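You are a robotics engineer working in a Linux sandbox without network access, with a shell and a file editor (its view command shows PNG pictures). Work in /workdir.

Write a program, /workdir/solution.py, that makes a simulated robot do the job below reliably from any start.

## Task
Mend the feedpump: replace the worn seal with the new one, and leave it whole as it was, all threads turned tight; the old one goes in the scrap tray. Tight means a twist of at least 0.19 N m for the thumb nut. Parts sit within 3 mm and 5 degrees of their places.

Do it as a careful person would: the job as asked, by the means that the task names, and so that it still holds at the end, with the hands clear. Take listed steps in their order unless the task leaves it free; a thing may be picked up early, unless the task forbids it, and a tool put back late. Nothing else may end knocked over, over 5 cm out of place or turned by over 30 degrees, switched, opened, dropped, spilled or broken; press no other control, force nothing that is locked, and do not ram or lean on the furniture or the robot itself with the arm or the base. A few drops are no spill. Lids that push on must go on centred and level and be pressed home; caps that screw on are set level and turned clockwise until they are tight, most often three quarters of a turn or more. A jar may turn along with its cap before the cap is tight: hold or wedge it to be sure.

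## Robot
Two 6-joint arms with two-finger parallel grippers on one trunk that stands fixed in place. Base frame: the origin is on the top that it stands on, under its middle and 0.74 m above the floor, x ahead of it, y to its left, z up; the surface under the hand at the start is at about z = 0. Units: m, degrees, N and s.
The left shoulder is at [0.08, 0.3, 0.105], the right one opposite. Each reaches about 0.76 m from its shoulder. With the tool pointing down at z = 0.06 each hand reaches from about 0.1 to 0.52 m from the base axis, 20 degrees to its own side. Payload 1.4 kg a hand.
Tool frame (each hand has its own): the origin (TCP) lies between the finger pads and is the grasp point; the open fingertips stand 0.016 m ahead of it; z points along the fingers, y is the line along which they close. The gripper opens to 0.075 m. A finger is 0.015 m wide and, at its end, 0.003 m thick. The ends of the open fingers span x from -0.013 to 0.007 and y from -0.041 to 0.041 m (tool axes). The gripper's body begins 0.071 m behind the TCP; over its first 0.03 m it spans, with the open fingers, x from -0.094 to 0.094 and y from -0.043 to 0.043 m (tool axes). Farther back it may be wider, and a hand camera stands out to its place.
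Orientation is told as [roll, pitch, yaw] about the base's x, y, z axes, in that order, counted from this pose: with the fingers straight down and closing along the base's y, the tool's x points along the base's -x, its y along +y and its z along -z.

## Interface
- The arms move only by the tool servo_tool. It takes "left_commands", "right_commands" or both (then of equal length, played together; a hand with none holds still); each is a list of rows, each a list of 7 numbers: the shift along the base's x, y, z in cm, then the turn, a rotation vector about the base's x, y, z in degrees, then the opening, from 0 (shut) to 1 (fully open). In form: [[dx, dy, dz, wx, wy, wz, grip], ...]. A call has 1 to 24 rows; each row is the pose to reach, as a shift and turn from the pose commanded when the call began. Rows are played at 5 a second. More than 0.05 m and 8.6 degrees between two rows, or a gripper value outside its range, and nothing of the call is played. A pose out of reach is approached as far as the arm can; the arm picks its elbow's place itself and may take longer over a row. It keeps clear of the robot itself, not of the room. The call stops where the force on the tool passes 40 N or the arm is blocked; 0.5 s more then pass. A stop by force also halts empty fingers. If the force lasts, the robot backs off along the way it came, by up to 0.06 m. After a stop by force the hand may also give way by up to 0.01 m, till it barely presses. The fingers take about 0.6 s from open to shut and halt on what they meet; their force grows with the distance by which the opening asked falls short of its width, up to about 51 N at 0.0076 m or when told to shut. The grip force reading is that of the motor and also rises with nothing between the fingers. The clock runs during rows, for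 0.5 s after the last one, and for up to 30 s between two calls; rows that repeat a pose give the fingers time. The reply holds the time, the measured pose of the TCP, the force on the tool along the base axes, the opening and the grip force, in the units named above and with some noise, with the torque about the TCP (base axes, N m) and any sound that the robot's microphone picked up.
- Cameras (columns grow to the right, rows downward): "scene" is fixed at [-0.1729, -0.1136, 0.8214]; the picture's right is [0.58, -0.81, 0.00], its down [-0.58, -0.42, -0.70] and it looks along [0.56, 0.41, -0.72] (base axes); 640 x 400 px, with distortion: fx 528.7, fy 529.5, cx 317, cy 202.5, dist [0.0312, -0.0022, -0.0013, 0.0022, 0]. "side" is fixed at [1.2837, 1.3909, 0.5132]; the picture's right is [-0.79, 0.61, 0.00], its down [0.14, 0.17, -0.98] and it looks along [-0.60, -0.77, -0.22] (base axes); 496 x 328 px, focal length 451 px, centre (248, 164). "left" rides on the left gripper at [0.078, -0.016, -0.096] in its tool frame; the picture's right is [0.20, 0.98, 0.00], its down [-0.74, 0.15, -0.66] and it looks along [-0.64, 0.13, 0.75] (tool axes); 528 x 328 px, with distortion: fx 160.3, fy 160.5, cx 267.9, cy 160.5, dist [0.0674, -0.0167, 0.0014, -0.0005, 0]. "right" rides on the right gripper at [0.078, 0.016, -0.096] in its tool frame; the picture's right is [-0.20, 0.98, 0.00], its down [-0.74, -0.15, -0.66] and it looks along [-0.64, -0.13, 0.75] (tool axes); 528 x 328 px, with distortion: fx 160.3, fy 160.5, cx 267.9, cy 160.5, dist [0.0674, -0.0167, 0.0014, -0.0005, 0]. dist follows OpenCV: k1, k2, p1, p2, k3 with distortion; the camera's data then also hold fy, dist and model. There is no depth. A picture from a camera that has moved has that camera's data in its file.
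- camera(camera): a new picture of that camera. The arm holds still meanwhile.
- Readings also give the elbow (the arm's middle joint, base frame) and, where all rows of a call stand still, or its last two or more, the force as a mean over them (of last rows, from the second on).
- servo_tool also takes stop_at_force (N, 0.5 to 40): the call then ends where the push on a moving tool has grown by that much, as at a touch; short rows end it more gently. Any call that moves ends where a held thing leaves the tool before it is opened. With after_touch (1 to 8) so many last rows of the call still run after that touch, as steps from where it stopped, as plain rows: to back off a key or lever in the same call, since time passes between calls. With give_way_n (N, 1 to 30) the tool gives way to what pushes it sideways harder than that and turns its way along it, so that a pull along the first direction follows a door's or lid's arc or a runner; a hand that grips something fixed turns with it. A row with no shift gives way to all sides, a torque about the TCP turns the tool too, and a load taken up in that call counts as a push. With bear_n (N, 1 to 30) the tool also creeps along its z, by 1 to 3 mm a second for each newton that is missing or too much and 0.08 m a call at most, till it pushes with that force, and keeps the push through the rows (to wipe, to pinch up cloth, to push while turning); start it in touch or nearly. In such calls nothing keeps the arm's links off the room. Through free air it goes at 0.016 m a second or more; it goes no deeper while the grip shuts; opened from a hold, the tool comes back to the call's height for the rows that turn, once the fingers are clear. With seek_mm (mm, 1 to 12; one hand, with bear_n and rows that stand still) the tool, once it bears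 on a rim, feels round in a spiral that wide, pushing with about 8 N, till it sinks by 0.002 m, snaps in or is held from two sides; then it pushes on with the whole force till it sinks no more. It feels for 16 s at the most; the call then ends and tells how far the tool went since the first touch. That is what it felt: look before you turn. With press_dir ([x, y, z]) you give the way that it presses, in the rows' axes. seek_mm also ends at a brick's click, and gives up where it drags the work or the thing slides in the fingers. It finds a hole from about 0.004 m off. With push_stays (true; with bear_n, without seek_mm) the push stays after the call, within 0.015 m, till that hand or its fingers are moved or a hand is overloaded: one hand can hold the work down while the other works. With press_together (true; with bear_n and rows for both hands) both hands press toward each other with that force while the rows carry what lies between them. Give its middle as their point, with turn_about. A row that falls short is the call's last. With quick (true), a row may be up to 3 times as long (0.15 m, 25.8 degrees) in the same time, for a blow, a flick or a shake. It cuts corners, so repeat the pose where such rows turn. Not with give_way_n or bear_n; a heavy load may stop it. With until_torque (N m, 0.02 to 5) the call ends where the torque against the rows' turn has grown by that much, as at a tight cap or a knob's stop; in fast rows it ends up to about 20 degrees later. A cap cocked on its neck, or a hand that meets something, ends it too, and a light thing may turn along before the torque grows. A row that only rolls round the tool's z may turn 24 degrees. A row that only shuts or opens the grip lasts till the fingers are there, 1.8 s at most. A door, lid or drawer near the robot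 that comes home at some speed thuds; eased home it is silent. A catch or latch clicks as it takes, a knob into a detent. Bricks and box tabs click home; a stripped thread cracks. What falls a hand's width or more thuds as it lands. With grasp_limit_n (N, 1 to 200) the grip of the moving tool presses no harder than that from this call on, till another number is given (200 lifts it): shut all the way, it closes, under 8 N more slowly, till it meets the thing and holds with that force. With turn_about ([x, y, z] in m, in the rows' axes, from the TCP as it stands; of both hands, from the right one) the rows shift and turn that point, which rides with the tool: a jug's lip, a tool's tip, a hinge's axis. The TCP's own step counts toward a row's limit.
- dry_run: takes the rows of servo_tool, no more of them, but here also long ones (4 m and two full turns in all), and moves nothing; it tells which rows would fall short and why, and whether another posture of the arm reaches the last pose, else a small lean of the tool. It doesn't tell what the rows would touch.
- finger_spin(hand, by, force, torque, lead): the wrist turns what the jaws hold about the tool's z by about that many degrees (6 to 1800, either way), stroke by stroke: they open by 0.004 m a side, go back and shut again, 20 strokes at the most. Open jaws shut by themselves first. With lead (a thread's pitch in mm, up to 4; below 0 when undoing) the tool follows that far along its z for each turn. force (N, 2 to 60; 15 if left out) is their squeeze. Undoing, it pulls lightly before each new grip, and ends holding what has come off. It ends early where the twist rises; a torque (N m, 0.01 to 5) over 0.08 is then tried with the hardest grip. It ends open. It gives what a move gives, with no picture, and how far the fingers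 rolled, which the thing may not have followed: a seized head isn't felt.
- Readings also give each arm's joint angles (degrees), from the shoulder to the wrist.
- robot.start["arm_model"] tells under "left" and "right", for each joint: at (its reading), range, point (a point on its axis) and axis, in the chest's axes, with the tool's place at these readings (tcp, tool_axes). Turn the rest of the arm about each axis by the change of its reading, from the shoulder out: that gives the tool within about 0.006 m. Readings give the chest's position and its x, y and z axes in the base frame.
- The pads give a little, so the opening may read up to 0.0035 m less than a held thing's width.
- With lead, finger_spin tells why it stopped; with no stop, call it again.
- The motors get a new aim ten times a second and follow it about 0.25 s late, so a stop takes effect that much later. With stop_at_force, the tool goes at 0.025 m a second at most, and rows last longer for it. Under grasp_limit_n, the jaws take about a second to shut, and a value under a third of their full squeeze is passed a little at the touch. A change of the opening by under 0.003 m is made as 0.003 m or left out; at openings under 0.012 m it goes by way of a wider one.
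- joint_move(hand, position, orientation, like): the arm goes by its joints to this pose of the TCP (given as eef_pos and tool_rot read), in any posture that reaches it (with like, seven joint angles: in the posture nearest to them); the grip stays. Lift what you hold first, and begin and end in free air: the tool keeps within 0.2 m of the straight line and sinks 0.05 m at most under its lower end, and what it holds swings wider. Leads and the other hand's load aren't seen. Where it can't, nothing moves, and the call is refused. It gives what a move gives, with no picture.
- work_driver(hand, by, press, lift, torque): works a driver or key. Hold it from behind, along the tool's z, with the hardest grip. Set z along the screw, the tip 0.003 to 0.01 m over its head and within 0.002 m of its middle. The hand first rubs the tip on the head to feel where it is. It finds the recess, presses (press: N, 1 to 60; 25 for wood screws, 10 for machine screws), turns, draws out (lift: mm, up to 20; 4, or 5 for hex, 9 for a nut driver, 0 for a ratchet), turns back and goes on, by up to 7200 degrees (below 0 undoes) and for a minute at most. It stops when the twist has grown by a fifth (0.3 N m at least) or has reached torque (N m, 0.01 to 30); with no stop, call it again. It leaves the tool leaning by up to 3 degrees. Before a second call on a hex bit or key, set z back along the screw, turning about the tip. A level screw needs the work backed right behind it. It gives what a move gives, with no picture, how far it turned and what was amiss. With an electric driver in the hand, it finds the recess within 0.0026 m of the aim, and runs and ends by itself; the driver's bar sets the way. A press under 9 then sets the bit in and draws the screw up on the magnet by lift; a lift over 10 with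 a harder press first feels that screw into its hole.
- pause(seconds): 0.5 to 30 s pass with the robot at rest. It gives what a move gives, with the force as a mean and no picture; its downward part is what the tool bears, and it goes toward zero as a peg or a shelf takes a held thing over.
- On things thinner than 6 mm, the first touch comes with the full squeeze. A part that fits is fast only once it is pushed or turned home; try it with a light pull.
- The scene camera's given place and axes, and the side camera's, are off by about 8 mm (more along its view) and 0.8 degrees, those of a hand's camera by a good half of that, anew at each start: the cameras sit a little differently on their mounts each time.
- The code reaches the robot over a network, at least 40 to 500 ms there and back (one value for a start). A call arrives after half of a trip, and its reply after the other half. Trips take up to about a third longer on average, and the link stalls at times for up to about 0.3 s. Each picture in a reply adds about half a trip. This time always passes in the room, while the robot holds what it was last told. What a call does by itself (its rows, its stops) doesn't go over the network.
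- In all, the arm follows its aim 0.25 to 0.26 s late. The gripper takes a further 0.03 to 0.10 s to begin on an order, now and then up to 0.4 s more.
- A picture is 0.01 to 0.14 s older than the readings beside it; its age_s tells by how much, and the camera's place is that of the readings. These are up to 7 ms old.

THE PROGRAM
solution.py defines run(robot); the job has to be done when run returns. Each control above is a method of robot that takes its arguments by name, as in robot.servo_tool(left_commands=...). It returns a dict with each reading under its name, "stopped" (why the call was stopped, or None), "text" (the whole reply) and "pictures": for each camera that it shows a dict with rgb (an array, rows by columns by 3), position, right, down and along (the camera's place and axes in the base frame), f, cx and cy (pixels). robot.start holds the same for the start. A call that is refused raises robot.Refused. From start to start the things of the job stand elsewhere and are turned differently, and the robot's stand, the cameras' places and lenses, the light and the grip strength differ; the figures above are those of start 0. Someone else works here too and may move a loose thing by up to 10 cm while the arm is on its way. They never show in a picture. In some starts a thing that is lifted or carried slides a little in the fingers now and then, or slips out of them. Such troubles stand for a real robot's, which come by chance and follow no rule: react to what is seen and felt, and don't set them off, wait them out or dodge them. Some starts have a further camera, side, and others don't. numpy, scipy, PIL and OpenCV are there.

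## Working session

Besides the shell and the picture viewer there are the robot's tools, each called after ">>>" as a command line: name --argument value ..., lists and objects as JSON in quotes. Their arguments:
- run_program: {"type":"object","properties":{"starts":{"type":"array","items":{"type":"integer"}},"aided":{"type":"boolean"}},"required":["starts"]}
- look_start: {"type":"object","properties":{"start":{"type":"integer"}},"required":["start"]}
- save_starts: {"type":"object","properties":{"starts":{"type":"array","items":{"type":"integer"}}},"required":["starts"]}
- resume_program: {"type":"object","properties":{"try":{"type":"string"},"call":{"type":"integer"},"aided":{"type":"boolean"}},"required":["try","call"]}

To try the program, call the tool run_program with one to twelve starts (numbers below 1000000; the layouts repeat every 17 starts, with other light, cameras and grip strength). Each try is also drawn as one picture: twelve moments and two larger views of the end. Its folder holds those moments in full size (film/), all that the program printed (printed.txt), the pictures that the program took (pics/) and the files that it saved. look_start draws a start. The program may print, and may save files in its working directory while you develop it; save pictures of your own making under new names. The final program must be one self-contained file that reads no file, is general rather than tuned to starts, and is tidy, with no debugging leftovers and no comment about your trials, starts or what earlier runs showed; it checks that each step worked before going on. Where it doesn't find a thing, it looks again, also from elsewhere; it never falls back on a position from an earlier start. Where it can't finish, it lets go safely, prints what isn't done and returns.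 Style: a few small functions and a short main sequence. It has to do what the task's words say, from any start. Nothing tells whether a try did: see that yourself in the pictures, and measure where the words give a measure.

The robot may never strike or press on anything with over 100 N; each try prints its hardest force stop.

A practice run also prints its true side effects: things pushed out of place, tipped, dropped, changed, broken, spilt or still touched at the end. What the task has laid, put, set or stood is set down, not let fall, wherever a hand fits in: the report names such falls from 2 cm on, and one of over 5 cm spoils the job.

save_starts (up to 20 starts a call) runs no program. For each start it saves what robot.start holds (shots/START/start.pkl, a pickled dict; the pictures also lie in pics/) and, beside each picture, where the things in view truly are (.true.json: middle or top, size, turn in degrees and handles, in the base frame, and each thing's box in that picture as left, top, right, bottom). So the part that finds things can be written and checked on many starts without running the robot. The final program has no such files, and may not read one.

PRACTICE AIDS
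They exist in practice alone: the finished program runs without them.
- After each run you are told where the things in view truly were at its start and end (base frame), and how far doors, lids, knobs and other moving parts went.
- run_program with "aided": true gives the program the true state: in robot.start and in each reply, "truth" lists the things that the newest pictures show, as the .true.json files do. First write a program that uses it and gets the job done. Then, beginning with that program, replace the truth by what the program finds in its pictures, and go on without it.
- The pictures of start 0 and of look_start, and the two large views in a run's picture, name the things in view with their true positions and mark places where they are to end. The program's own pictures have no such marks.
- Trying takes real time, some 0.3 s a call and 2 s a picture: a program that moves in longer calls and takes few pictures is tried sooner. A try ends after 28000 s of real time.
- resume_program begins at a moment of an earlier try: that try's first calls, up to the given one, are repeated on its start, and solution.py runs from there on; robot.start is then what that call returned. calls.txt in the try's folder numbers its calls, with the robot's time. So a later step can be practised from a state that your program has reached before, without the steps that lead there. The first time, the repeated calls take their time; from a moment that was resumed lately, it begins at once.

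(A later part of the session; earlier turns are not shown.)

>>> run_program --starts '[1,13,15]' --aided true

```text
start 1: the program ran to its end; ended at 286 s after 95 calls; force stops 0; side effects: pmp head is still touched; picture: runs/018_start1/film.png
truly, at the start (base frame, m): wash block middle [0.322, 0.202, 0.054], turned -135.0 degrees; new seal middle [0.398, 0.379, 0.005], turned -47.0 degrees; pump head middle [0.322, 0.202, 0.082], turned -135.0 degrees; clamp bar middle [0.322, 0.202, 0.107], turned -135.0 degrees; thumb nut middle [0.342, 0.221, 0.117], turned -135.0 degrees; thumb nut middle [0.302, 0.182, 0.117], turned -135.0 degrees; pmp scrap top [0.18, 0.06, 0.004], turned -135.0 degrees; scrap tray middle [0.18, 0.06, 0.013], turned -135.0 degrees; leaflet middle [0.526, -0.042, 0.133], turned -144.0 degrees
truly, at the end (base frame, m): wash block middle [0.322, 0.202, 0.054], turned -135.0 degrees; support ring middle [0.322, 0.202, 0.066], turned -135.0 degrees; new seal middle [0.398, 0.379, 0.005], turned -47.0 degrees; seal collar middle [0.322, 0.202, 0.085], turned -135.0 degrees; pump head middle [0.322, 0.201, 0.158], turned -135.0 degrees; clamp bar middle [0.194, 0.217, 0.005], turned -136.0 degrees; thumb nut middle [0.294, 0.315, 0.007], turned 108.0 degrees; thumb nut middle [0.254, 0.274, 0.007], turned 145.0 degrees; worn seal middle [0.322, 0.202, 0.075], turned -135.0 degrees; pmp scrap top [0.18, 0.06, 0.004], turned -135.0 degrees; scrap tray middle [0.18, 0.06, 0.013], turned -135.0 degrees; leaflet middle [0.526, -0.042, 0.133], turned -144.0 degrees
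take off the pump head: a pose is out of reach
take off the pump head: a pose is out of reach
take off the pump head: a pose is out of reach
take off the pump head: a pose is out of reach
take off the pump head: a pose is out of reach
Not done: take off the pump head, take off the seal collar, scrap the worn seal, fit the new seal, fit the seal collar, fit the pump head, fit the clamp bar, fit a thumb nut, screw it down, fit a thumb nut, screw it down, tighten the other nut again, take the hand away

start 13: the program ran to its end; ended at 930 s after 391 calls; force stops 0; side effects: none; picture: runs/018_start13/film.png
truly, at the start (base frame, m): wash block middle [0.322, 0.202, 0.054], turned -135.0 degrees; new seal middle [0.395, 0.182, 0.005], turned -101.0 degrees; pump head middle [0.322, 0.202, 0.082], turned -135.0 degrees; clamp bar middle [0.322, 0.202, 0.107], turned -135.0 degrees; thumb nut middle [0.342, 0.221, 0.117], turned -135.0 degrees; thumb nut middle [0.302, 0.182, 0.117], turned -135.0 degrees; pmp scrap top [0.18, 0.06, 0.004], turned -135.0 degrees; scrap tray middle [0.18, 0.06, 0.013], turned -135.0 degrees; leaflet middle [0.587, -0.019, 0.133], turned -122.0 degrees
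truly, at the end (base frame, m): wash block middle [0.321, 0.202, 0.054], turned -135.0 degrees; new seal middle [0.321, 0.202, 0.075], turned -129.0 degrees; pump head middle [0.322, 0.202, 0.082], turned -135.0 degrees; clamp bar middle [0.322, 0.201, 0.106], turned -135.0 degrees; thumb nut middle [0.342, 0.221, 0.117], turned 116.0 degrees; thumb nut middle [0.302, 0.182, 0.117], turned 132.0 degrees; worn seal middle [0.19, 0.049, 0.009], turned -179.0 degrees; pmp scrap top [0.18, 0.06, 0.004], turned -135.0 degrees; scrap tray middle [0.18, 0.06, 0.013], turned -135.0 degrees; leaflet middle [0.587, -0.019, 0.133], turned -122.0 degrees
The pump has its new seal and is whole again.

start 15: the program ran to its end; ended at 936 s after 430 calls; force stops 2, the hardest at 44 N; side effects: none; picture: runs/018_start15/film.png
truly, at the start (base frame, m): wash block middle [0.235, -0.08, 0.054], turned -90.0 degrees; new seal middle [0.222, 0.154, 0.005], turned -41.0 degrees; pump head middle [0.235, -0.08, 0.082], turned -90.0 degrees; clamp bar middle [0.235, -0.08, 0.107], turned -90.0 degrees; thumb nut middle [0.235, -0.052, 0.117], turned -90.0 degrees; thumb nut middle [0.235, -0.108, 0.117], turned -90.0 degrees; pmp scrap top [0.235, -0.28, 0.004], turned -90.0 degrees; scrap tray middle [0.235, -0.28, 0.013], turned -90.0 degrees; leaflet middle [0.564, -0.105, 0.133], turned -80.0 degrees
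truly, at the end (base frame, m): wash block middle [0.235, -0.08, 0.054], turned -90.0 degrees; support ring middle [0.235, -0.08, 0.066], turned -91.0 degrees; new seal middle [0.209, 0.165, 0.005], turned -81.0 degrees; seal collar middle [0.241, 0.032, 0.005], turned -121.0 degrees; pump head middle [0.135, 0.062, 0.02], turned -90.0 degrees; clamp bar middle [0.074, -0.101, 0.005], turned -61.0 degrees; thumb nut middle [0.135, -0.022, 0.007], turned 158.0 degrees; thumb nut middle [0.135, -0.081, 0.007], turned 172.0 degrees; worn seal middle [0.237, -0.275, 0.009], turned -75.0 degrees; pmp scrap top [0.235, -0.28, 0.004], turned -90.0 degrees; scrap tray middle [0.235, -0.28, 0.013], turned -90.0 degrees; leaflet middle [0.564, -0.105, 0.133], turned -80.0 degrees
take off the seal collar: stopped in row 2 (right hand): the force on the tool passed its limit at 44 N (the readings are from after the stop); the commanded pose is now the measured one
take off the seal collar: the fingers missed the seal collar
take off the seal collar: the fingers missed the seal collar
take off the seal collar: stopped in row 5 (right hand): the arm was blocked (hand on something outside); the commanded pose is now the measured one
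fit the new seal: stopped in row 9 (right hand): the force on the tool passed its limit at 40 N (the readings are from after the stop); the commanded pose is now the measured one
fit the new seal: the fingers find no way to the new seal
fit the new seal: the fingers find no way to the new seal
fit the new seal: the fingers missed the new seal
fit the new seal: stopped in row 9 (right hand): the arm was blocked (hand on something outside); the commanded pose is now the measured one
Not done: fit the new seal, fit the seal collar, fit the pump head, fit the clamp bar, fit a thumb nut, screw it down, fit a thumb nut, screw it down, tighten the other nut again, take the hand away
```

```bash
cd /workdir; grep -v "unscrew " runs/018_start1/log.txt | cut -c1-210 | sed -n '1,200p' | awk 'NR<32 || NR>70'
```

```text
==== step 0 find the things call 0 cpu 1
     . spot_pump [324.7 192.7] [0.75, 0.73, 0.77, 0.73, 0.78, 0.74]
1 t6 begin/move [124.6  14.5 178.3][ -0.8  -7.8 -47.5] F [2 0 1] w74.9 g0  
2 PIC begin/find_mount/look | TRUTH wash block [ 322.  202.   54. -135.    0.]; new seal [-178.9  -71.4    5.    88.     0. ]; pump head [ 0. -0. 82.  0.  0.]; clamp bar [  0.  -0. 107.   0.   0.]; thumb nut [ 
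     . find_mount 0.99 [  77.9  -11.9 -100.2]
3 t8 begin/measure_pump/travel [-16.5  43.3 184. ][ -0.6  -4.4 -69.5] F [4 0 3] w74.9 g0  
4 PIC begin/measure_pump/look/look 
     . sight True [0.65, 0.59, 0.59, 0.65, 0.65, 0.65] bias [-0. -0.  0.  0. -0. -0.]
5 t14 begin/measure_pump/travel [  8.6 -20.4 186.6][ -4.2  -3.  172.8] F [-2  0 -3] w74.9 g0  
6 t15 begin/measure_pump/travel/move [  7.8 -17.4 173.2][ -1.7  -1.  172.8] F [0 0 1] w74.9 g0  
7 PIC begin/measure_pump/look/look 
     . sight True [0.76, 0.76] bias [-0.5 -0.  -0.4  0.1  0.1 -0.2]
8 t18 begin/measure_pump/travel [  1.1  -4.1 169.5][ -0.3  -1.9 115.5] F [-2  1 -2] w74.9 g0  
9 t19 begin/measure_pump/travel/move [  1.   -1.1 162.7][ -0.3  -0.4 115.1] F [-1  0 -1] w74.9 g0  
10 PIC begin/measure_pump/look/look 
     . sight True [0.71, 0.71] bias [-0.2  0.7 -0.4 -0.1  0.1  0.1]
11 t20 begin/measure_pump/travel/move [ -0.1  -1.5 162.4][ -0.4  -0.5 115.2] F [ 0  0 -1] w74.9 g0  
12 t23 begin/measure_pump/travel [  8.  -17.2 163.4][-0.6 -0.2 56.1] F [ 2 -2  2] w74.9 g0  
13 PIC begin/measure_pump/look/look 
     . sight True [0.69, 0.69] bias [-0.2  0.5 -0.4  0.   0.4 -0. ]
14 t26 begin/measure_pump/travel [ -0.5   0.7 163.5][-0.7 -0.3 15.7] F [0 0 0] w74.9 g0  
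15 t26 begin/measure_pump/travel/move [  0.2  -1.  156.4][-1.2 -0.3 15.6] F [ 3 -2  1] w74.9 g0  
16 PIC begin/measure_pump/look/look 
     . sight True [0.72, 0.72] bias [ 0.2  0.6 -0.4  0.   0.5 -0.1]
17 t33 begin/measure_pump/travel [ 22.4 -42.  157.1][ -0.2   0.7 118.8] F [ 2 -1  1] w74.9 g0  
18 t38 begin/measure_pump/travel [  2.1   0.6 157.1][   0.6    0.1 -145.6] F [2 0 1] w74.9 g0  
19 PIC begin/measure_pump/look/look 
     . sight True [0.68, 0.68] bias [ 0.1 -1.  -0.1  0.3  0.2 -0.4]
     . measure_pump [325.2 205.6] 6 views, offsets [ 0.  -0.8  0.3 -0.8  0.9 -2. ]
     . hunt scrap tray [0.48, 0.52, 0.74, 0.73, 0.21, 0.49] [202.7   4.8   0. ][  0.    0.  179.8]
     . hunt new seal [0.92, 0.92] [-180.2  -72.     0. ][  0.    0.  134.4]
==== step 3 take off the clamp bar call 72 cpu 15
73 t240 take_off/approach/travel/move [ -59.  -101.9  134.2][  0.6   0.2 122.6] F [-1  0 -3] w37.8 g0  
74 t242 take_off/approach/travel [ 10.3  -4.2 137.2][  1.3 -14.2 179.6] F [ 3 -1  1] w37.8 g0  
75 t245 take_off/approach/settle/ease [  8.6  -0.4 138.8][  0.2 -14.8 179.7] F [ 1 -2  1] w37.8 g0  
76 PIC take_off/see_pump/look/look | TRUTH clamp bar [  0.7  -0.7 107.    0.    0. ]; thumb nut [ -2.8 -99.    7.  -80.    0. ] [ -60.1  -99.7    7.  -117.     0. ]
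     . sight True [0.69] bias [-0.2 -1.6 -0.5  0.6  0.1  0. ]
77 t249 take_off/settle/ease [  7.7  -0.6 120.7][  0.3 -15.  179.9] F [0 0 0] w37.8 g0  
78 t250 take_off/hold/shut [  8.4   0.2 120.8][  0.2 -15.  179.8] F [-2 -1  0] w24.8 g56  
     . hold clamp bar part in tool [-3.3  0.  20.3]
79 t251 take_off/lift/move [  7.8   0.7 156. ][  -0.4  -15.3 -180. ] F [-2  2 -1] w24.8 g56  
     . free_spot [  80. -100.    0.][0. 0. 0.]
80 t253 set_down/travel [ 88.3 -98.1 157.2][  -3.2  -15.3 -179.7] F [1 1 1] w24.8 g56  
81 t255 set_down/travel/move [  89.5 -100.2   36.3][  0.  -14.7 179.7] F [-3  0  0] w24.8 g56  
82 t258 set_down/settle/ease [  88.5 -101.1   28.2][  0.6 -14.9 179.5] F [ 0  0 -1] w24.8 g56  
83 t262 set_down/touch_down/ease [  87.9 -100.7   17.9][  0.4 -15.2 179.4] F [1 0 5] w24.8 g56  
     . touch_down -0.9
84 t263 set_down/let_go/open [  88.1 -100.6   18.3][  0.4 -15.2 179.3] F [0 1 0] w37.8 g0  
85 t264 set_down/let_go/move [  88.  -101.7   35.6][  0.9 -15.1 179.2] F [ 0  1 -2] w37.8 g0  
==== step 4 take off the pump head call 85 cpu 16
86 t266 take_off/approach/travel/move [ 86.8 -99.8 145.2][  0.1 -15.3 179.4] F [-1  1 -3] w51.8 g0  
87 t268 take_off/approach/travel [ 37.   -4.5 145.3][  0.4 -19.3 179.7] F [-3  2 -2] w51.8 g0  
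88 t269 take_off/approach/travel/move [ 35.7   0.1 134.7][  -0.5  -19.7 -180. ] F [ 0 -1  2] w51.8 g0  
89 t271 take_off/approach/settle/ease [ 32.7  -0.3 130.3][  0.1 -19.8 179.6] F [1 0 0] w51.8 g0  
90 PIC take_off/see_pump/look/look | TRUTH clamp bar [  79.9 -101.1    5.    -1.     0. ]
     . sight True [0.72] bias [-0.6 -1.  -0.2  0.4 -0.   0.1]
91 t276 take_off/settle/ease [33.1 -0.7 80.9][  0.1 -20.  179.7] F [ 0  0 -1] w51.8 g0  
92 t277 take_off/hold/shut [32.8 -0.7 80.8][  0.1 -19.9 179.8] F [-1  1  0] w39.9 g56  
     . hold pump head part in tool [-24.5  -0.   28.7]
93 t280 take_off/lift/move [ 34.2  -3.8 149.9][  1.5 -19.4 179.3] F [-3  2 -6] w39.9 g56  
94 t283 take_off/lift/settle/ease [ 37.   -3.1 148.8][  1.8 -18.2 179.3] F [-1  0 -5] w39.9 g56  
95 t285 take_off/lift/settle/ease [ 32.7   0.  157. ][  0.2 -19.9 179.7] F [-1  0 -5] w39.9 g56  
     . free_spot [   0. -200.    0.][ 0.  0. 60.]
PRINT take off the pump head: a pose is out of reach
     . free_spot [   0. -200.    0.][ 0.  0. 60.]
PRINT take off the pump head: a pose is out of reach
     . free_spot [   0. -200.    0.][ 0.  0. 60.]
PRINT take off the pump head: a pose is out of reach
     . free_spot [   0. -200.    0.][ 0.  0. 60.]
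PRINT take off the pump head: a pose is out of reach
     . free_spot [   0. -200.    0.][ 0.  0. 60.]
PRINT take off the pump head: a pose is out of reach
PRINT Not done: take off the pump head, take off the seal collar, scrap the worn seal, fit the new seal, fit the seal collar, fit the pump head, fit the clamp bar, fit a thumb nut, screw it down, fit a thumb nu
END call 95 t 285.4 cpu 18
```

```bash
cd /workdir; grep -v "unscrew " runs/018_start15/log.txt | cut -c1-230 > tmp/l.txt; grep -n "====" tmp/l.txt; grep -E "measure_pump \[|hunt |find_mount 0" tmp/l.txt | head; awk '/step 5 /,/step 6 /' tmp/l.txt | head -90
```

```text
1:==== step 0 find the things call 0 cpu 1
32:==== step 1 take off the thumb nut call 19 cpu 13
52:==== step 2 take off the thumb nut call 46 cpu 14
71:==== step 3 take off the clamp bar call 72 cpu 15
90:==== step 4 take off the pump head call 86 cpu 16
114:==== step 5 take off the seal collar call 105 cpu 17
187:==== step 6 scrap the worn seal call 165 cpu 23
233:==== step 7 fit the new seal call 200 cpu 27
     . find_mount 0.91 [ 70.1  20.  -93.7]
     . measure_pump [236.1 -86.7] 6 views, offsets [-0.1 -1.   1.  -0.3  0.4 -2.7]
     . hunt scrap tray [0.12, 0.3, 0.61, 0.63, 0.59, 0.35] [204.    1.4   0. ][  0.    0.  178.4]
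     . hunt new seal [0.82, 0.75] [-240.4   -6.2    0. ][ 0.   0.  93.2]
     . hunt scrap tray [0.5, 0.54, 0.45, 0.5] [196.6  -1.2   0. ][ 0.   0.  90.2]
     . hunt scrap tray [0.48, 0.49, 0.46] [194.5   2.7   0. ][ 0.  0. 90.]
     . hunt new seal [0.78] [-246.3  -14.2    0. ][ 0.   0.  77.5]
     . hunt new seal [0.76] [-247.4  -13.9    0. ][ 0.   0.  84.4]
     . hunt new seal [0.5] [-245.2  -15.6    0. ][ 0.   0.  78.2]
     . hunt new seal [0.81] [-247.5  -14.2    0. ][ 0.   0.  83.3]
==== step 5 take off the seal collar call 105 cpu 17
106 t300 take_off/approach/travel/move [-110.9  -98.8  135.6][   0.2  -19.9 -179.7] F [ 0 -2 -3] w33.9 g0  
107 t302 take_off/approach/travel [-26.  -19.1 140.6][  4.8  -5.4 165.9] F [-8  1 -2] w33.2 g0  
108 t303 take_off/approach/travel/move [-24.7 -20.5 134.3][  5.1  -6.  165.8] F [-6  7 13] w33.0 g0  
109 t306 take_off/approach/settle/ease [-24.4 -20.9 133.8][  5.5  -6.6 165.5] F [-8  2  9] w33.0 g0  
110 t309 take_off/approach/settle/ease [-21.8 -20.9 130.7][  6.7  -5.7 165.1] F [-10   7  18] w32.6 g0  
111 t312 take_off/approach/settle/ease [-20.2 -21.3 128. ][  7.4  -5.4 165.2] F [-11   9  26] w32.3 g0  
112 PIC take_off/see_pump/look/look | TRUTH support ring [ 0.  0. 66.  0.  0.]; seal collar [ 0.  0. 85.  0.  0.]; pump head [-142. -100.   20.    0.    0.]; worn seal [ 0.  0. 75.  0.  0.]
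     . sight True [0.6] bias [-2.2  2.8  3.   0.8  0.4  0.2]
113 t313 take_off/settle/ease [-29.7 -35.  133.6][ 11.2  -7.1 164.3] F [ 0 -1  0] w33.9 g0 stopped in row 2 (right hand): the force on the tool passed its limit at 44 N (the readings are from after the stop); the commanded pose is
PRINT take off the seal collar: stopped in row 2 (right hand): the force on the tool passed its limit at 44 N (the readings are from after the stop); the commanded pose is now the measured one
114 t314 recover/move [-25.9 -27.9 152.6][  8.8  -6.2 164.8] F [-3 -2 -2] w33.9 g0  
115 t316 take_off/approach/travel [  3.8   9.5 152.8][ -2.9   1.  165.4] F [-4 -3 -2] w33.9 g0  
116 t317 take_off/approach/travel/move [  7.    6.9 119.1][ -2.4   2.1 165.5] F [1 2 8] w33.9 g0  
117 t320 take_off/approach/settle/ease [  8.2   6.7 117.8][ -2.7   2.  165.6] F [-1  0  4] w33.9 g1  
118 t322 take_off/approach/settle/ease [  6.6   3.6 117.3][ -1.2   1.7 165. ] F [1 0 5] w33.7 g0  
119 t325 take_off/approach/settle/ease [  6.2   2.7 116.8][ -0.8   1.4 164.7] F [ 3 -2  3] w33.7 g0  
120 PIC take_off/see_pump/look/look 
     . sight True [0.59, 0.59] bias [ 2.1 -2.2 -0.6 -0.2 -0.  -0.2]
121 t329 take_off/settle/ease [ 10.1   7.2 111.8][ -2.9   0.4 164.7] F [ 3 -6 10] w33.2 g0  
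122 t332 take_off/settle/ease [  9.5   6.2 111.2][ -2.4   0.4 164.8] F [ 5 -8 16] w33.0 g0  
123 t335 take_off/settle/ease [  9.1   5.5 110.9][ -2.2   0.7 164.7] F [  7 -11  22] w32.8 g0  
124 t336 take_off/hold/shut [  7.1  -4.2 107.6][ -0.1   1.7 166.2] F [ 5 -8 30] w5.9 g57  
125 t337 take_off/hold/open [  3.4 -25.2 108.1][  3.5   2.6 167. ] F [ 1 -6 22] w34.1 g0  
126 t338 take_off/hold/move [  1.9 -27.4 109. ][  4.4   4.4 165.6] F [  7 -12   5] w34.8 g5  
PRINT take off the seal collar: the fingers missed the seal collar
127 t340 take_off/approach/travel [  0.2 -25.9 108.4][  5.5   4.8 164.6] F [ -2 -12   5] w34.1 g2  
128 t341 take_off/approach/travel/move [ -0.7 -26.1 107.5][  5.7   4.2 164.2] F [ 3 -2 20] w34.1 g1  
129 t344 take_off/approach/settle/ease [ -0.5 -26.4 107. ][  5.5   3.4 164.1] F [ 2 -5 17] w34.1 g1  
130 t347 take_off/approach/settle/ease [  0.3 -24.5 107.6][  6.5   2.2 165.1] F [-3 -5  9] w33.7 g0  
131 t349 take_off/approach/settle/ease [ -1.8 -21.1 108.7][  6.5   1.6 164.6] F [-6 -7  5] w33.4 g0  
132 PIC take_off/see_pump/look/look | TRUTH seal collar [ 0.  0. 85. -3.  0.]
     . sight True [0.56, 0.56] bias [-0.5 -2.3 -0.9 -0.5  0.3  0.1]
133 t353 take_off/settle/ease [ -1.9 -23.2 107.1][  5.7  -0.  164.1] F [-10  -7  10] w33.0 g0  
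134 t356 take_off/settle/ease [ -1.8 -22.1 106.4][  5.6  -0.  164.3] F [-12  -5  17] w32.8 g0  
135 t359 take_off/settle/ease [ -1.8 -21.2 105.9][  5.4  -0.1 164.2] F [-15  -3  22] w32.3 g0  
136 t360 take_off/hold/shut [  1.7  -7.9 104.1][  3.1  -0.3 162.8] F [-15  -6  25] w3.1 g57  
137 t362 take_off/hold/open [ -2.1 -20.9 106.2][  6.9  -0.8 163.1] F [-16  -2  23] w32.6 g0  
138 t362 take_off/hold/move [ -2.  -21.5 107.4][  7.7   0.4 163.8] F [-17  -9   4] w33.0 g0  
PRINT take off the seal collar: the fingers missed the seal collar
139 t364 take_off/approach/travel/move [ -2.3 -21.3 108.1][  8.1   1.2 163.8] F [-18 -10  -1] w33.0 g0  
140 t365 take_off/approach/travel [ -2.2 -19.8 108.1][  7.    3.  164.9] F [-23 -10  -3] w32.6 g0  
141 t366 take_off/approach/travel/move [ -2.3 -20.  106.9][  6.6   2.1 164.8] F [-15  -2  18] w32.6 g0  
142 t369 take_off/approach/settle/ease [ -2.1 -20.2 106.7][  6.3   1.3 164.7] F [-18  -3  15] w32.6 g0  
143 t372 take_off/approach/settle/ease [ -2.1 -19.5 107.1][  6.1   1.3 164.5] F [-20  -4   8] w32.3 g0  
144 t374 take_off/approach/settle/ease [ -2.1 -18.8 107.7][  5.8   1.4 164.4] F [-23  -3   2] w32.1 g0  
145 PIC take_off/see_pump/look/look | TRUTH seal collar [ 0.  0. 85. -4.  0.]; worn seal [ 0.  0. 75. -1.  0.]
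     . sight True [0.55, 0.55] bias [-4.7 -1.9 -0.5 -0.5  1.1  0.3]
146 t376 take_off/settle/ease [  7.7 -41.6 114.5][ 10.5   5.  162.7] F [-1  0  1] w34.1 g0 stopped in row 5 (right hand): the arm was blocked (hand on something outside); the commanded pose is now the measured one ['stopped in row
PRINT take off the seal collar: stopped in row 5 (right hand): the arm was blocked (hand on something outside); the commanded pose is now the measured one
147 t377 recover/move [ -3.3 -24.8 130.2][  6.7   1.4 163.6] F [ 0 -1 -2] w34.1 g0  
148 t379 take_off/approach/travel [ -7.2   6.4 128.5][ -1.5  -0.9 167.1] F [-3  3  1] w34.3 g2  
149 t380 take_off/approach/travel/move [ -7.    6.  113.2][ -1.7  -1.3 167.1] F [-1  4  5] w34.3 g1  
150 t383 take_off/approach/settle/ease [ -6.9   6.2 112.9][ -1.9  -1.8 167.6] F [-3 -1  1] w34.3 g2  
151 t386 take_off/approach/settle/ease [ -6.    5.1 113. ][ -0.8  -1.2 164.9] F [-2  0 -1] w34.3 g1  
152 t389 take_off/approach/settle/ease [ -2.8   4.1 115.8][ -0.7  -0.4 165. ] F [-1  2 -1] w34.1 g1  
153 PIC take_off/see_pump/look/look | TRUTH support ring [ 0.  0. 66. -1.  0.]
     . sight True [0.63] bias [-0.1  0.5 -0.7  0.   0.1  0. ]
154 t392 take_off/settle/ease [  4.    3.9 102.2][ -1.2   0.7 164.8] F [0 2 0] w34.1 g0  
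155 t395 take_off/settle/ease [-0.1  0.8 99.2][ -0.3  -0.2 165. ] F [-1  0  0] w34.1 g0  
156 t396 take_off/hold/shut [-0.3 -0.8 99.3][  0.4  -0.3 164.9] F [ 0 -1  0] w20.5 g57  
     . hold seal collar part in tool [ 0.2 -0.  19.3]
157 t398 take_off/lift/move [ -0.8  -0.7 122.9][  0.4  -0.2 165. ] F [ 0 -1 -2] w20.5 g57  
     . free_spot [-120.    0.    0.][  0.   0. -30.]
158 t399 set_down/travel/move [ -0.1  -1.  157.2][  0.3  -0.6 165. ] F [-1 -2 -3] w20.5 g57  
159 t401 set_down/travel [-102.3    2.4  160.5][  0.2  -4.8 138.2] F [-2 -4 -2] w20.5 g57  ['right hand out of reach, approached as far as the arm can: row 6 (row 6: joint 4 at its end (1 is at the shoulder); short by 0.013 m and 
160 t402 set_down/travel/move [-107.9    3.5   45.3][ -1.3   0.9 137.8] F [1 1 1] w20.5 g57  
161 t405 set_down/settle/ease [-106.5    3.6   31.1][ -2.    1.7 137.8] F [0 0 0] w20.5 g57  
162 t408 set_down/settle/ease [-118.9   -0.3   29.1][  0.3   0.2 134.9] F [0 0 0] w20.5 g58  
163 t411 set_down/touch_down/ease [-121.2    0.8   21. ][  0.4  -0.5 134.9] F [1 0 2] w20.5 g57  
     . touch_down 1.7
164 t413 set_down/let_go/open [-109.     2.1   22.6][ -1.4   1.2 137.5] F [ 0 -1 -1] w34.3 g0  
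165 t414 set_down/let_go/move [-95.6   1.9  37.8][ -3.1   4.  140. ] F [2 3 0] w34.3 g0  
==== step 6 scrap the worn seal call 165 cpu 23
```

```bash
cd /workdir; awk '/step 3 /,/step 5 /' tmp/l.txt; ls runs/018_start15/ runs/018_start15/film
```

```text
==== step 3 take off the clamp bar call 72 cpu 15
73 t230 take_off/approach/travel/move [ -59.  -100.1  135.2][  0.5   0.  146.6] F [ 0 -3 -2] w38.5 g0  
74 t232 take_off/approach/travel [  8.6  -2.6 140.4][  0.3 -14.1 179.8] F [0 3 1] w38.5 g0  
75 t234 take_off/approach/settle/ease [  8.2  -0.2 139.5][  0.1 -14.9 179.8] F [-1  0 -1] w38.5 g0  
76 PIC take_off/see_pump/look/look | TRUTH clamp bar [  0.  -1. 107.   0.   0.]; thumb nut [ -58. -100.    7. -112.    0.] [   1. -100.    7.  -98.    0.]
     . sight True [0.64] bias [ 1.  -1.  -0.4 -0.   0.1  0.1]
77 t238 take_off/settle/ease [  7.9  -0.2 120.2][  0. -15. 180.] F [ 0  0 -1] w38.5 g0  
78 t239 take_off/hold/shut [  7.8   0.2 120.3][ -0.1 -15.  180. ] F [ 0  0 -1] w25.1 g57  
     . hold clamp bar part in tool [-2.8  0.  19.6]
79 t241 take_off/lift/move [  9.1  -1.  155.4][  -0.1  -15.  -179.9] F [-2 -1 -2] w25.1 g57  
     . free_spot [  20. -160.    0.][ 0.  0. 30.]
80 t243 set_down/travel/move [ 10.4  -1.  225.8][  -2.7  -18.  -179.2] F [-1 -1 -3] w25.1 g57  
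81 t245 set_down/travel [  29.1 -157.3  228.8][  -5.1  -22.  -148.2] F [2 1 2] w25.1 g57  
82 t247 set_down/travel/move [  27.1 -157.    34.1][  -0.4  -15.4 -150. ] F [0 0 2] w24.9 g58  
83 t250 set_down/settle/ease [  28.5 -156.3   26.1][   0.   -14.6 -150.2] F [-1  0 -1] w24.9 g57  
84 t253 set_down/touch_down/ease [  25.  -155.9   18.5][  -0.4  -15.3 -150.1] F [0 0 4] w24.9 g57  
     . touch_down 0.4
85 t254 set_down/let_go/open [  24.9 -156.    18.7][  -0.4  -15.4 -150.1] F [1 1 0] w37.8 g0  
86 t256 set_down/let_go/move [  27.3 -156.4   34.5][   0.   -14.8 -150. ] F [ 1  0 -2] w37.8 g0  
==== step 4 take off the pump head call 86 cpu 16
87 t258 take_off/approach/travel/move [  25.8 -156.2  209.4][  -1.6  -17.2 -149.5] F [ 0 -2 -2] w51.9 g0  
88 t260 take_off/approach/travel [ 35.1  -2.3 210.3][  0.3 -19.2 179.8] F [-3 -2 -4] w51.9 g0  
89 t262 take_off/approach/travel/move [ 32.    0.5 131.7][  0.5 -19.1 179.6] F [2 2 1] w51.9 g0  
90 t264 take_off/approach/settle/ease [ 32.   -0.1 130.9][   0.1  -19.8 -179.9] F [-1  0 -1] w51.9 g0  
91 PIC take_off/see_pump/look/look | TRUTH clamp bar [  21. -161.    5.   29.    0.]
     . sight True [0.69] bias [ 1.4 -1.7  0.4  0.1  0.   0.2]
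92 t269 take_off/settle/ease [32.7 -0.  81.8][ -0.  -19.7 179.9] F [ 0  0 -1] w51.9 g0  
93 t270 take_off/hold/shut [32.8  0.1 81.9][ -0.  -19.7 180. ] F [0 0 1] w39.8 g57  
     . hold pump head part in tool [-24.2  -0.   29.6]
94 t273 take_off/lift/move [ 36.8  -2.7 147.6][  1.2 -18.6 179.8] F [-2 -1 -7] w39.8 g57  
95 t276 take_off/lift/settle/ease [ 38.   -2.9 149.1][  1.4 -17.7 179.3] F [ 1  0 -3] w39.8 g57  
96 t278 take_off/lift/settle/ease [ 34.7  -1.1 155.1][  0.5 -19.2 179.7] F [ 0  0 -5] w39.8 g57  
97 t281 take_off/lift/settle/ease [ 32.6  -0.7 157.6][   0.2  -20.  -179.9] F [ 0  1 -4] w39.8 g57  
     . free_spot [-140. -100.    0.][0. 0. 0.]
98 t282 set_down/travel/move [ 33.3  -0.9 163.9][   0.1  -20.1 -179.9] F [-2  0 -6] w39.8 g57  
99 t284 set_down/travel [-100.8 -106.2  164.6][   1.5  -19.2 -179.5] F [-1 -4 -8] w39.8 g57  
100 t286 set_down/travel/move [-107.6 -104.7   40.9][   1.   -20.1 -179.7] F [-1 -1 -2] w39.8 g57  
101 t289 set_down/settle/ease [-105.4 -102.6   28.5][   0.6  -19.2 -180. ] F [-1  0 -5] w39.8 g57  
102 t292 set_down/settle/ease [-106.9 -100.    28.7][  0.4 -19.6 179.9] F [ 0  1 -5] w39.8 g58  
103 t295 set_down/touch_down/ease [-111.2  -99.5   23.9][   0.1  -21.  -179.8] F [ 0 -1 -1] w39.8 g57  
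     . touch_down 4.2
104 t296 set_down/let_go/open [-110.9  -99.8   23.9][   0.1  -20.9 -179.8] F [ 1 -1 -1] w51.7 g0  
105 t298 set_down/let_go/move [-109. -100.   68.][   0.2  -20.2 -179.7] F [ 1 -1 -2] w51.7 g0  
==== step 5 take off the seal collar call 105 cpu 17
runs/018_start15/:
calls.txt
film
film.png
log.txt
pics
pics.pkl
printed.txt
solution.py
state0.pkl
state1.pkl
state2.pkl
state3.pkl
state4.pkl
state5.pkl
state6.pkl
state7.pkl

runs/018_start15/film:
00_0s.png
01_39s.png
02_76s.png
03_108s.png
04_166s.png
05_234s.png
06_292s.png
07_405s.png
08_558s.png
09_691s.png
10_811s.png
11_936s.png
```

View /workdir/runs/018_start15/film.png

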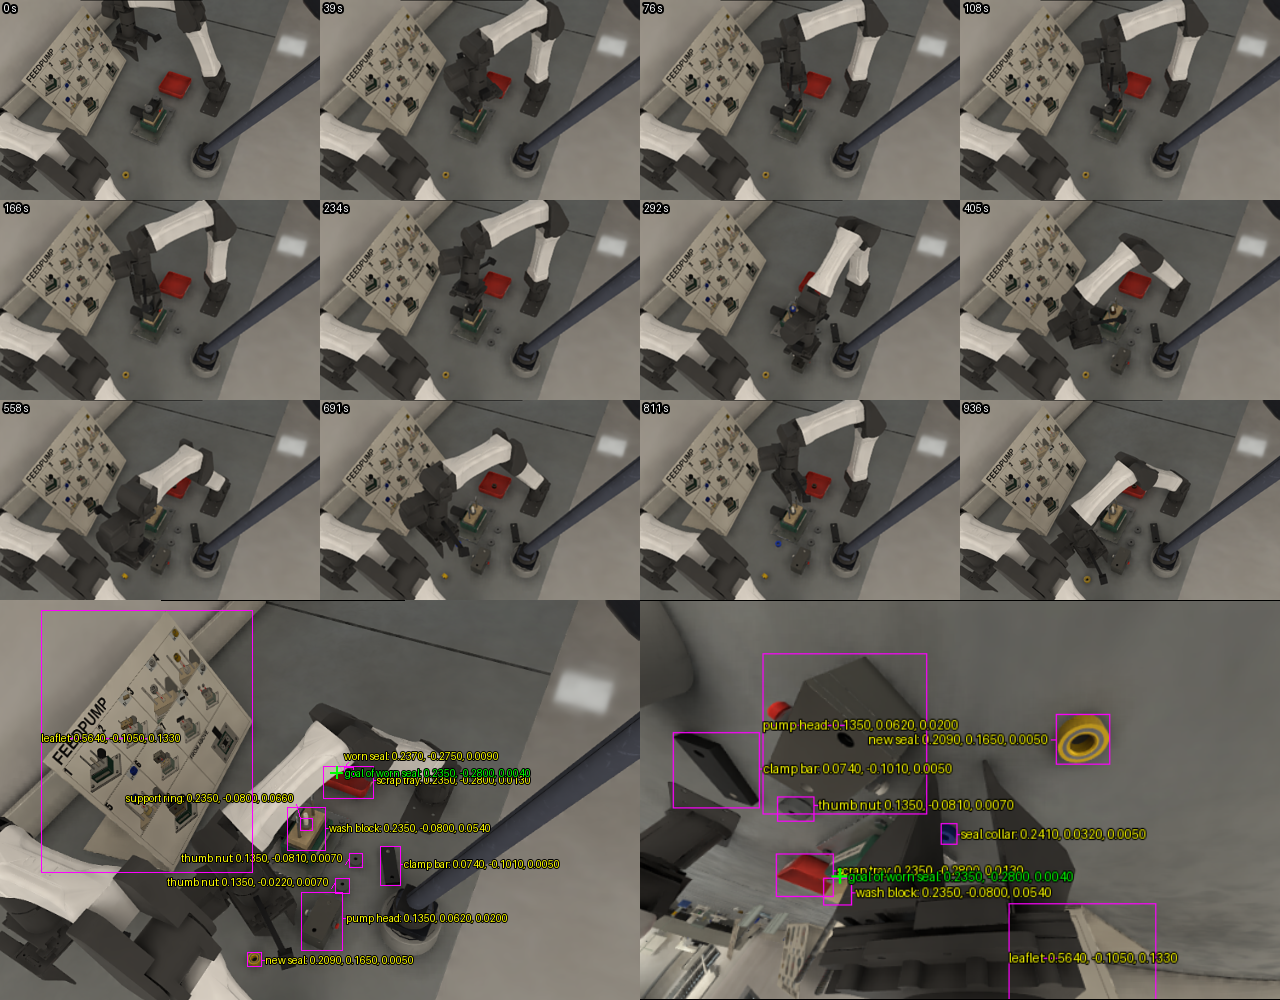

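```bash
cd /workdir; awk '/step 6 /,/step 8 /' tmp/l.txt | cut -c1-175 | head -120
```

```text
==== step 6 scrap the worn seal call 165 cpu 23
166 t417 scrap/take_off/approach/travel/move [-95.2   2.3 128.5][ -2.7   1.  140.2] F [-3 -3 -2] w34.3 g0  
167 t418 scrap/take_off/approach/travel [ 12.5  -0.4 132.3][ -0.3   0.5 167.3] F [2 3 2] w34.3 g0  
168 t419 scrap/take_off/approach/travel/move [ 12.7   1.2 109.2][ -0.3   0.1 167.6] F [3 4 3] w34.3 g0  
169 t422 scrap/take_off/approach/settle/ease [ 13.2   0.3 107.2][ -0.1  -0.  167.6] F [1 1 1] w34.3 g0  
170 t425 scrap/take_off/approach/settle/ease [  0.7  -0.8 108.8][ -0.1   0.2 166. ] F [0 0 0] w34.3 g0  
171 PIC scrap/take_off/see_pump/look/look 
     . sight True [0.61] bias [ 1.1 -0.  -0.6 -0.1 -0.  -0. ]
172 t429 scrap/take_off/settle/ease [ 0.2 -0.5 89. ][ -0.    0.3 166. ] F [0 1 0] w34.3 g0  
173 t430 scrap/take_off/hold/shut [ 0.2 -0.6 89. ][ -0.    0.3 166. ] F [2 1 0] w19.4 g57  
     . hold worn seal part in tool [-0.5 -0.  19. ]
174 t431 scrap/take_off/lift/move [  1.1  -1.  120.3][  0.1   0.6 166. ] F [ 1  0 -2] w19.4 g57  
175 t434 scrap/take_off/lift/settle/ease [  1.3  -0.6 125.2][  0.1   0.3 165.9] F [-1  0  0] w19.4 g57  
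176 t436 scrap/travel/move [  2.   -1.2 153.5][  0.1   0.1 166. ] F [-1 -2 -2] w19.4 g57  
177 t438 scrap/travel [195.6  11.5 162.3][ -0.6  -0.2 121.3] F [2 1 1] w19.4 g57  
178 t439 scrap/travel/move [196.4  10.  100.3][ -0.4   0.3 121.1] F [2 1 3] w19.4 g57  
179 PIC scrap/look/look | TRUTH worn seal [197.  11.  88. -45.   0.]
     . check scrap tray False [0.35] [206.1   1.2   0. ][  0.    0.  178.9]
180 t440 scrap/hunt/lookouts/travel/move [196.9   7.5 108.2][ -0.2   1.  121.1] F [-1  0 -2] w19.4 g57  
181 t443 scrap/hunt/lookouts/travel [203.1 -22.1 111.1][  -0.6   -4.6 -176.3] F [2 1 2] w19.4 g57  
182 t444 scrap/hunt/lookouts/travel/move [204.3 -26.2 104.2][   0.5   -4.2 -176.2] F [1 1 1] w19.4 g57  
183 PIC scrap/hunt/lookouts/look/look | TRUTH worn seal [203. -27.  93.  17.   5.]
     . sight False [0.55, 0.49, 0.52, 0.54, 0.39, 0.47] bias [ 1.1 -0.  -0.6 -0.1 -0.  -0. ]
     . hunt scrap tray [0.5, 0.54, 0.45, 0.5] [196.6  -1.2   0. ][ 0.   0.  90.2]
184 t446 scrap/travel [193.6  -2.3  99.4][   0.9   -4.1 -178.1] F [-2 -1 -2] w19.4 g57  
185 t447 scrap/travel/move [192.2   3.1  98.5][  -0.2   -4.4 -178. ] F [-1  0  2] w19.4 g57  
186 PIC scrap/look/look | TRUTH worn seal [191.   3.  87.  16.   5.]
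     . check scrap tray False [0.39] [196.6  -1.2   0. ][ 0.   0.  90.2]
187 t448 scrap/hunt/lookouts/travel/move [192.5   0.8  98.8][   0.3   -4.2 -178. ] F [ 0 -1 -1] w19.4 g57  
188 t449 scrap/hunt/lookouts/travel [195.2 -23.  104.1][  -0.8   -4.8 -173.2] F [4 0 1] w19.4 g57  
189 PIC scrap/hunt/lookouts/look/look | TRUTH worn seal [194. -23.  92.  20.   5.]
     . sight True [0.61, 0.52, 0.52, 0.53, 0.55] bias [ 1.1  0.6  0.6  0.3 -0.2 -0.1]
     . hunt scrap tray [0.48, 0.49, 0.46] [194.5   2.7   0. ][ 0.  0. 90.]
190 t451 scrap/travel [188.8   0.5 101.6][   1.1   -4.3 -177.5] F [-2  0 -1] w19.4 g57  
191 t452 scrap/travel/move [187.3   7.2  98.3][  -0.2   -4.7 -177.8] F [0 1 1] w19.4 g57  
192 PIC scrap/look/look | TRUTH worn seal [186.   5.  86.  16.   5.]
     . check scrap tray True [0.52] [196.9   1.1   0. ][ 0.   0.  89.8]
193 t454 scrap/set_down/travel [187.5   7.1  98.2][  -0.2   -4.7 -177.8] F [-1  1  1] w19.4 g57  
194 t455 scrap/set_down/travel/move [187.5   7.7  42.7][  -0.1   -4.6 -178.1] F [0 0 2] w19.4 g57  
195 t458 scrap/set_down/settle/ease [189.    7.3  33.5][   0.2   -4.1 -178.3] F [0 1 0] w19.4 g57  
196 t460 scrap/set_down/settle/ease [191.2   3.3  32.9][   0.2   -0.7 -178.6] F [ 1  0 -1] w19.4 g57  
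197 t463 scrap/set_down/settle/ease [195.1   2.1  33.2][  -0.1    0.4 -178.7] F [ 1 -1  0] w19.4 g57  
198 t466 scrap/set_down/touch_down/ease [195.4   3.5  21.6][  -0.3    0.6 -179. ] F [0 1 5] w19.4 g57  
     . touch_down -1.4
199 t468 scrap/set_down/let_go/open [193.4   3.3  20.8][   0.7   -2.4 -178.6] F [-2  0  0] w33.2 g0  
200 t469 scrap/set_down/let_go/move [188.6   6.4  40.4][   1.3   -6.6 -178.2] F [ 0  2 -2] w33.4 g0  
==== step 7 fit the new seal call 200 cpu 27
201 t471 pick_up/approach/travel/move [188.7   5.6  48. ][   1.4   -6.5 -178.1] F [ 0 -1 -4] w33.4 g0  
202 t475 pick_up/approach/travel [-223.9  -12.5   45.8][  -1.5   -6.3 -100.7] F [-2 -7 -2] w33.4 g0  
203 t475 pick_up/approach/travel/move [-224.8  -12.4   41.3][  -1.7   -6.4 -100.7] F [0 0 2] w33.4 g0  
204 t478 pick_up/approach/settle/ease [-222.4  -13.3   33.8][  -0.8   -6.5 -100.3] F [ 0 -1 -2] w33.4 g0  
205 t481 pick_up/approach/settle/ease [-223.3  -23.9   33. ][   1.    -2.3 -100.4] F [ 1 -2  2] w33.4 g0  
206 t484 pick_up/approach/settle/ease [-222.6  -21.5   32.9][   2.6   -0.7 -100.5] F [-2 -2  4] w33.4 g0  
207 PIC pick_up/look/look | TRUTH new seal [-234.  -15.    5.   49.    0.]; seal collar [-112.    6.    5.  -31.    0.]
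     . sight False [0.38, 0.41] bias [ 1.1  0.6  0.6  0.3 -0.2 -0.1]
     . check new seal True [0.56] [-235.6  -18.5    0. ][ 0.   0.  94.1]
208 t487 pick_up/touch_down/ease [-231.6   -6.3   24.3][   0.2    4.7 -101.1] F [0 0 0] w33.4 g0 stopped in row 9 (right hand): the force on the tool passed its limit at 40 N 
PRINT fit the new seal: stopped in row 9 (right hand): the force on the tool passed its limit at 40 N (the readings are from after the stop); the commanded pose is now the mea
209 t488 recover/move [-229.2   -5.5   44.4][   0.7    4.7 -101.2] F [-1 -6 -3] w33.4 g0  
210 t489 pick_up/approach/travel [-234.5  -20.9   45.7][   0.1   -0.6 -101.1] F [-1 -7 -2] w33.4 g0  
211 t490 pick_up/approach/travel/move [-235.8  -20.3   44.6][  -0.3   -0.5 -101.2] F [2 4 2] w33.4 g0  
212 t493 pick_up/approach/settle/ease [-234.8  -21.7   38.4][   0.3   -0.9 -100.9] F [2 4 0] w33.4 g0  
213 t496 pick_up/approach/settle/ease [-236.7  -17.7   42.6][  -0.     0.1 -101.1] F [0 0 0] w33.4 g0  
214 PIC pick_up/look/look | TRUTH new seal [-240.  -15.   10.   79.   90.]
     . sight False [0.45, 0.48] bias [ 1.1  0.6  0.6  0.3 -0.2 -0.1]
     . check new seal False [0.29] [-235.6  -18.5    0. ][ 0.   0.  94.1]
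215 t498 pick_up/hunt/lookouts/travel/move [-234.4  -19.1   89.6][  -3.     0.3 -101. ] F [-1 -3 -2] w33.4 g0  
216 t501 pick_up/hunt/lookouts/travel [-204.1  -31.8   92.9][ -0.4  -9.1 161.7] F [2 6 2] w33.4 g0  
217 PIC pick_up/hunt/lookouts/look/look 
     . sight False [0.28, 0.0, 0.0] bias [ 1.1  0.6  0.6  0.3 -0.2 -0.1]
218 t505 pick_up/hunt/lookouts/travel [-207.5  -26.2   96. ][  -0.8    0.2 -109.6] F [-2 -5 -2] w33.4 g0  
219 PIC pick_up/hunt/lookouts/look/look 
     . sight False [0.58, 0.39, 0.48] bias [ 1.1  0.6  0.6  0.3 -0.2 -0.1]
220 t511 pick_up/hunt/lookouts/travel [-202.9  -35.7   92.3][ 0.7 -1.4 79.2] F [-1 -3 -2] w33.4 g0  
221 t512 pick_up/hunt/lookouts/travel [-206.3  -30.8   92.2][ 0.8 -1.4 71.7] F [-2 -3 -2] w33.4 g0  
222 PIC pick_up/hunt/lookouts/look/look | TRUTH worn seal [195.   2.   9.  15.   0.]
     . sight True [0.37, 0.46, 0.27] bias [-0.   2.7 -0.4  0.3  0.4  0.1]
223 t514 pick_up/hunt/lookouts/travel/move [-205.9  -30.6  151.6][ 9.2 -1.3 71.2] F [ 1  1 -1] w33.4 g0  
224 t516 pick_up/hunt/lookouts/travel [ -3.7   1.  158.1][ -0.6  -1.4 140.9] F [2 4 2] w33.4 g0  
225 PIC pick_up/hunt/lookouts/look/look 
     . sight True [0.33, 0.68] bias [ 0.6  0.9 -0.3 -0.2  0.2  0. ]
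     . hunt new seal [0.78] [-246.3  -14.2    0. ][ 0.   0.  77.5]
226 t522 pick_up/approach/travel [-239.5  -13.9  163.9][ -15.1    1.4 -103.4] F [-2 -7 -4] w33.4 g0  
227 t524 pick_up/approach/travel/move [-247.7  -14.5   47.7][  -0.7    0.6 -102.6] F [1 5 1] w33.4 g0  
228 t526 pick_up/approach/settle/ease [-246.3  -14.8   44.2][  -0.2    0.2 -102.6] F [ 0 -2  0] w33.4 g0  
229 t529 pick_up/approach/settle/ease [-245.5  -12.9   37.8][   0.4   -0.1 -102.7] F [0 4 1] w33.4 g0  
230 t532 pick_up/approach/settle/ease [-245.8  -14.7   36.5][   0.5    0.1 -102.4] F [1 2 0] w33.4 g0  
231 PIC pick_up/look/look 
     . sight False [0.49, 0.57] bias [ 0.6  0.9 -0.3 -0.2  0.2  0. ]
     . check new seal False [0.3] [-246.3  -14.2    0. ][ 0.   0.  77.5]
232 t534 pick_up/hunt/lookouts/travel/move [-245.9  -14.9   93.4][  -4.8    0.2 -102.5] F [ 1  2 -1] w33.4 g0  
233 t537 pick_up/hunt/lookouts/travel [-215.1  -28.2   97.3][ -0.2  -9.7 161.6] F [0 0 0] w33.4 g0  
234 PIC pick_up/hunt/lookouts/look/look 
     . sight False [0.27, 0.0, 0.0] bias [ 0.6  0.9 -0.3 -0.2  0.2  0. ]
235 t541 pick_up/hunt/lookouts/travel [-219.1  -22.    98.1][  -2.3   -0.  -109.6] F [ 0 -2 -2] w33.4 g0  
236 PIC pick_up/hunt/lookouts/look/look 
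     . sight False [0.6, 0.33, 0.37] bias [ 0.6  0.9 -0.3 -0.2  0.2  0. ]
237 t547 pick_up/hunt/lookouts/travel [-213.6  -32.6   99.7][ 2.9 -1.5 79.1] F [ 0 -1  0] w33.4 g0  
238 t548 pick_up/hunt/lookouts/travel [-218.3  -27.5  101.9][ 3.2 -1.3 71.3] F [-2 -3 -2] w33.4 g0  
239 PIC pick_up/hunt/lookouts/look/look 
     . sight True [0.31, 0.45, 0.43] bias [ 0.2  2.6 -1.  -0.1  0.6  0.1]
240 t550 pick_up/hunt/lookouts/travel/move [-217.2  -26.5  158.6][11.3 -1.4 71. ] F [ 0  0 -1] w33.4 g0  
241 t553 pick_up/hunt/lookouts/travel [ -3.5   1.8 160.7][ -0.4  -2.4 140.8] F [2 3 2] w33.4 g0  
242 PIC pick_up/hunt/lookouts/look/look 
     . sight True [0.36, 0.68] bias [ 0.4  0.6 -0.2 -0.3  0.1  0. ]
     . hunt new seal [0.76] [-247.4  -13.9    0. ][ 0.   0.  84.4]
243 t558 pick_up/approach/travel [-240.5  -15.   171.5][-13.    2.6 -96.5] F [-1 -3 -1] w33.4 g0  
244 t560 pick_up/approach/travel/move [-245.7  -14.3   51.6][ -0.5   0.5 -95.8] F [-2 -4  0] w33.4 g0  
245 t563 pick_up/approach/settle/ease [-248.3  -13.1   47.1][ -0.5   0.  -95.6] F [0 1 0] w33.4 g0  
246 t566 pick_up/approach/settle/ease [-247.3  -14.8   39.7][ -0.1   0.  -95.4] F [ 0 -2 -1] w33.4 g0  
247 t568 pick_up/approach/settle/ease [-247.8  -14.4   43. ][ -0.2   0.  -95.5] F [-1 -2 -1] w33.4 g0  
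248 PIC pick_up/look/look 
     . sight False [0.43, 0.44] bias [ 0.4  0.6 -0.2 -0.3  0.1  0. ]
     . check new seal False [0.29] [-247.4  -13.9    0. ][ 0.   0.  84.4]
249 t570 pick_up/hunt/lookouts/travel/move [-246.8  -14.6   92.9][ -4.2   0.8 -95.8] F [2 6 0] w33.4 g0  
250 t574 pick_up/hunt/lookouts/travel [-213.3  -28.1   93.2][ -0.2  -8.7 161.3] F [-1  0 -2] w33.4 g0  
251 PIC pick_up/hunt/lookouts/look/look 
     . sight False [0.28, 0.0, 0.0] bias [ 0.4  0.6 -0.2 -0.3  0.1  0. ]
252 t578 pick_up/hunt/lookouts/travel [-219.4  -22.2   95.5][  -1.9   -0.1 -109.9] F [ 0  1 -1] w33.4 g0  
253 PIC pick_up/hunt/lookouts/look/look 
```

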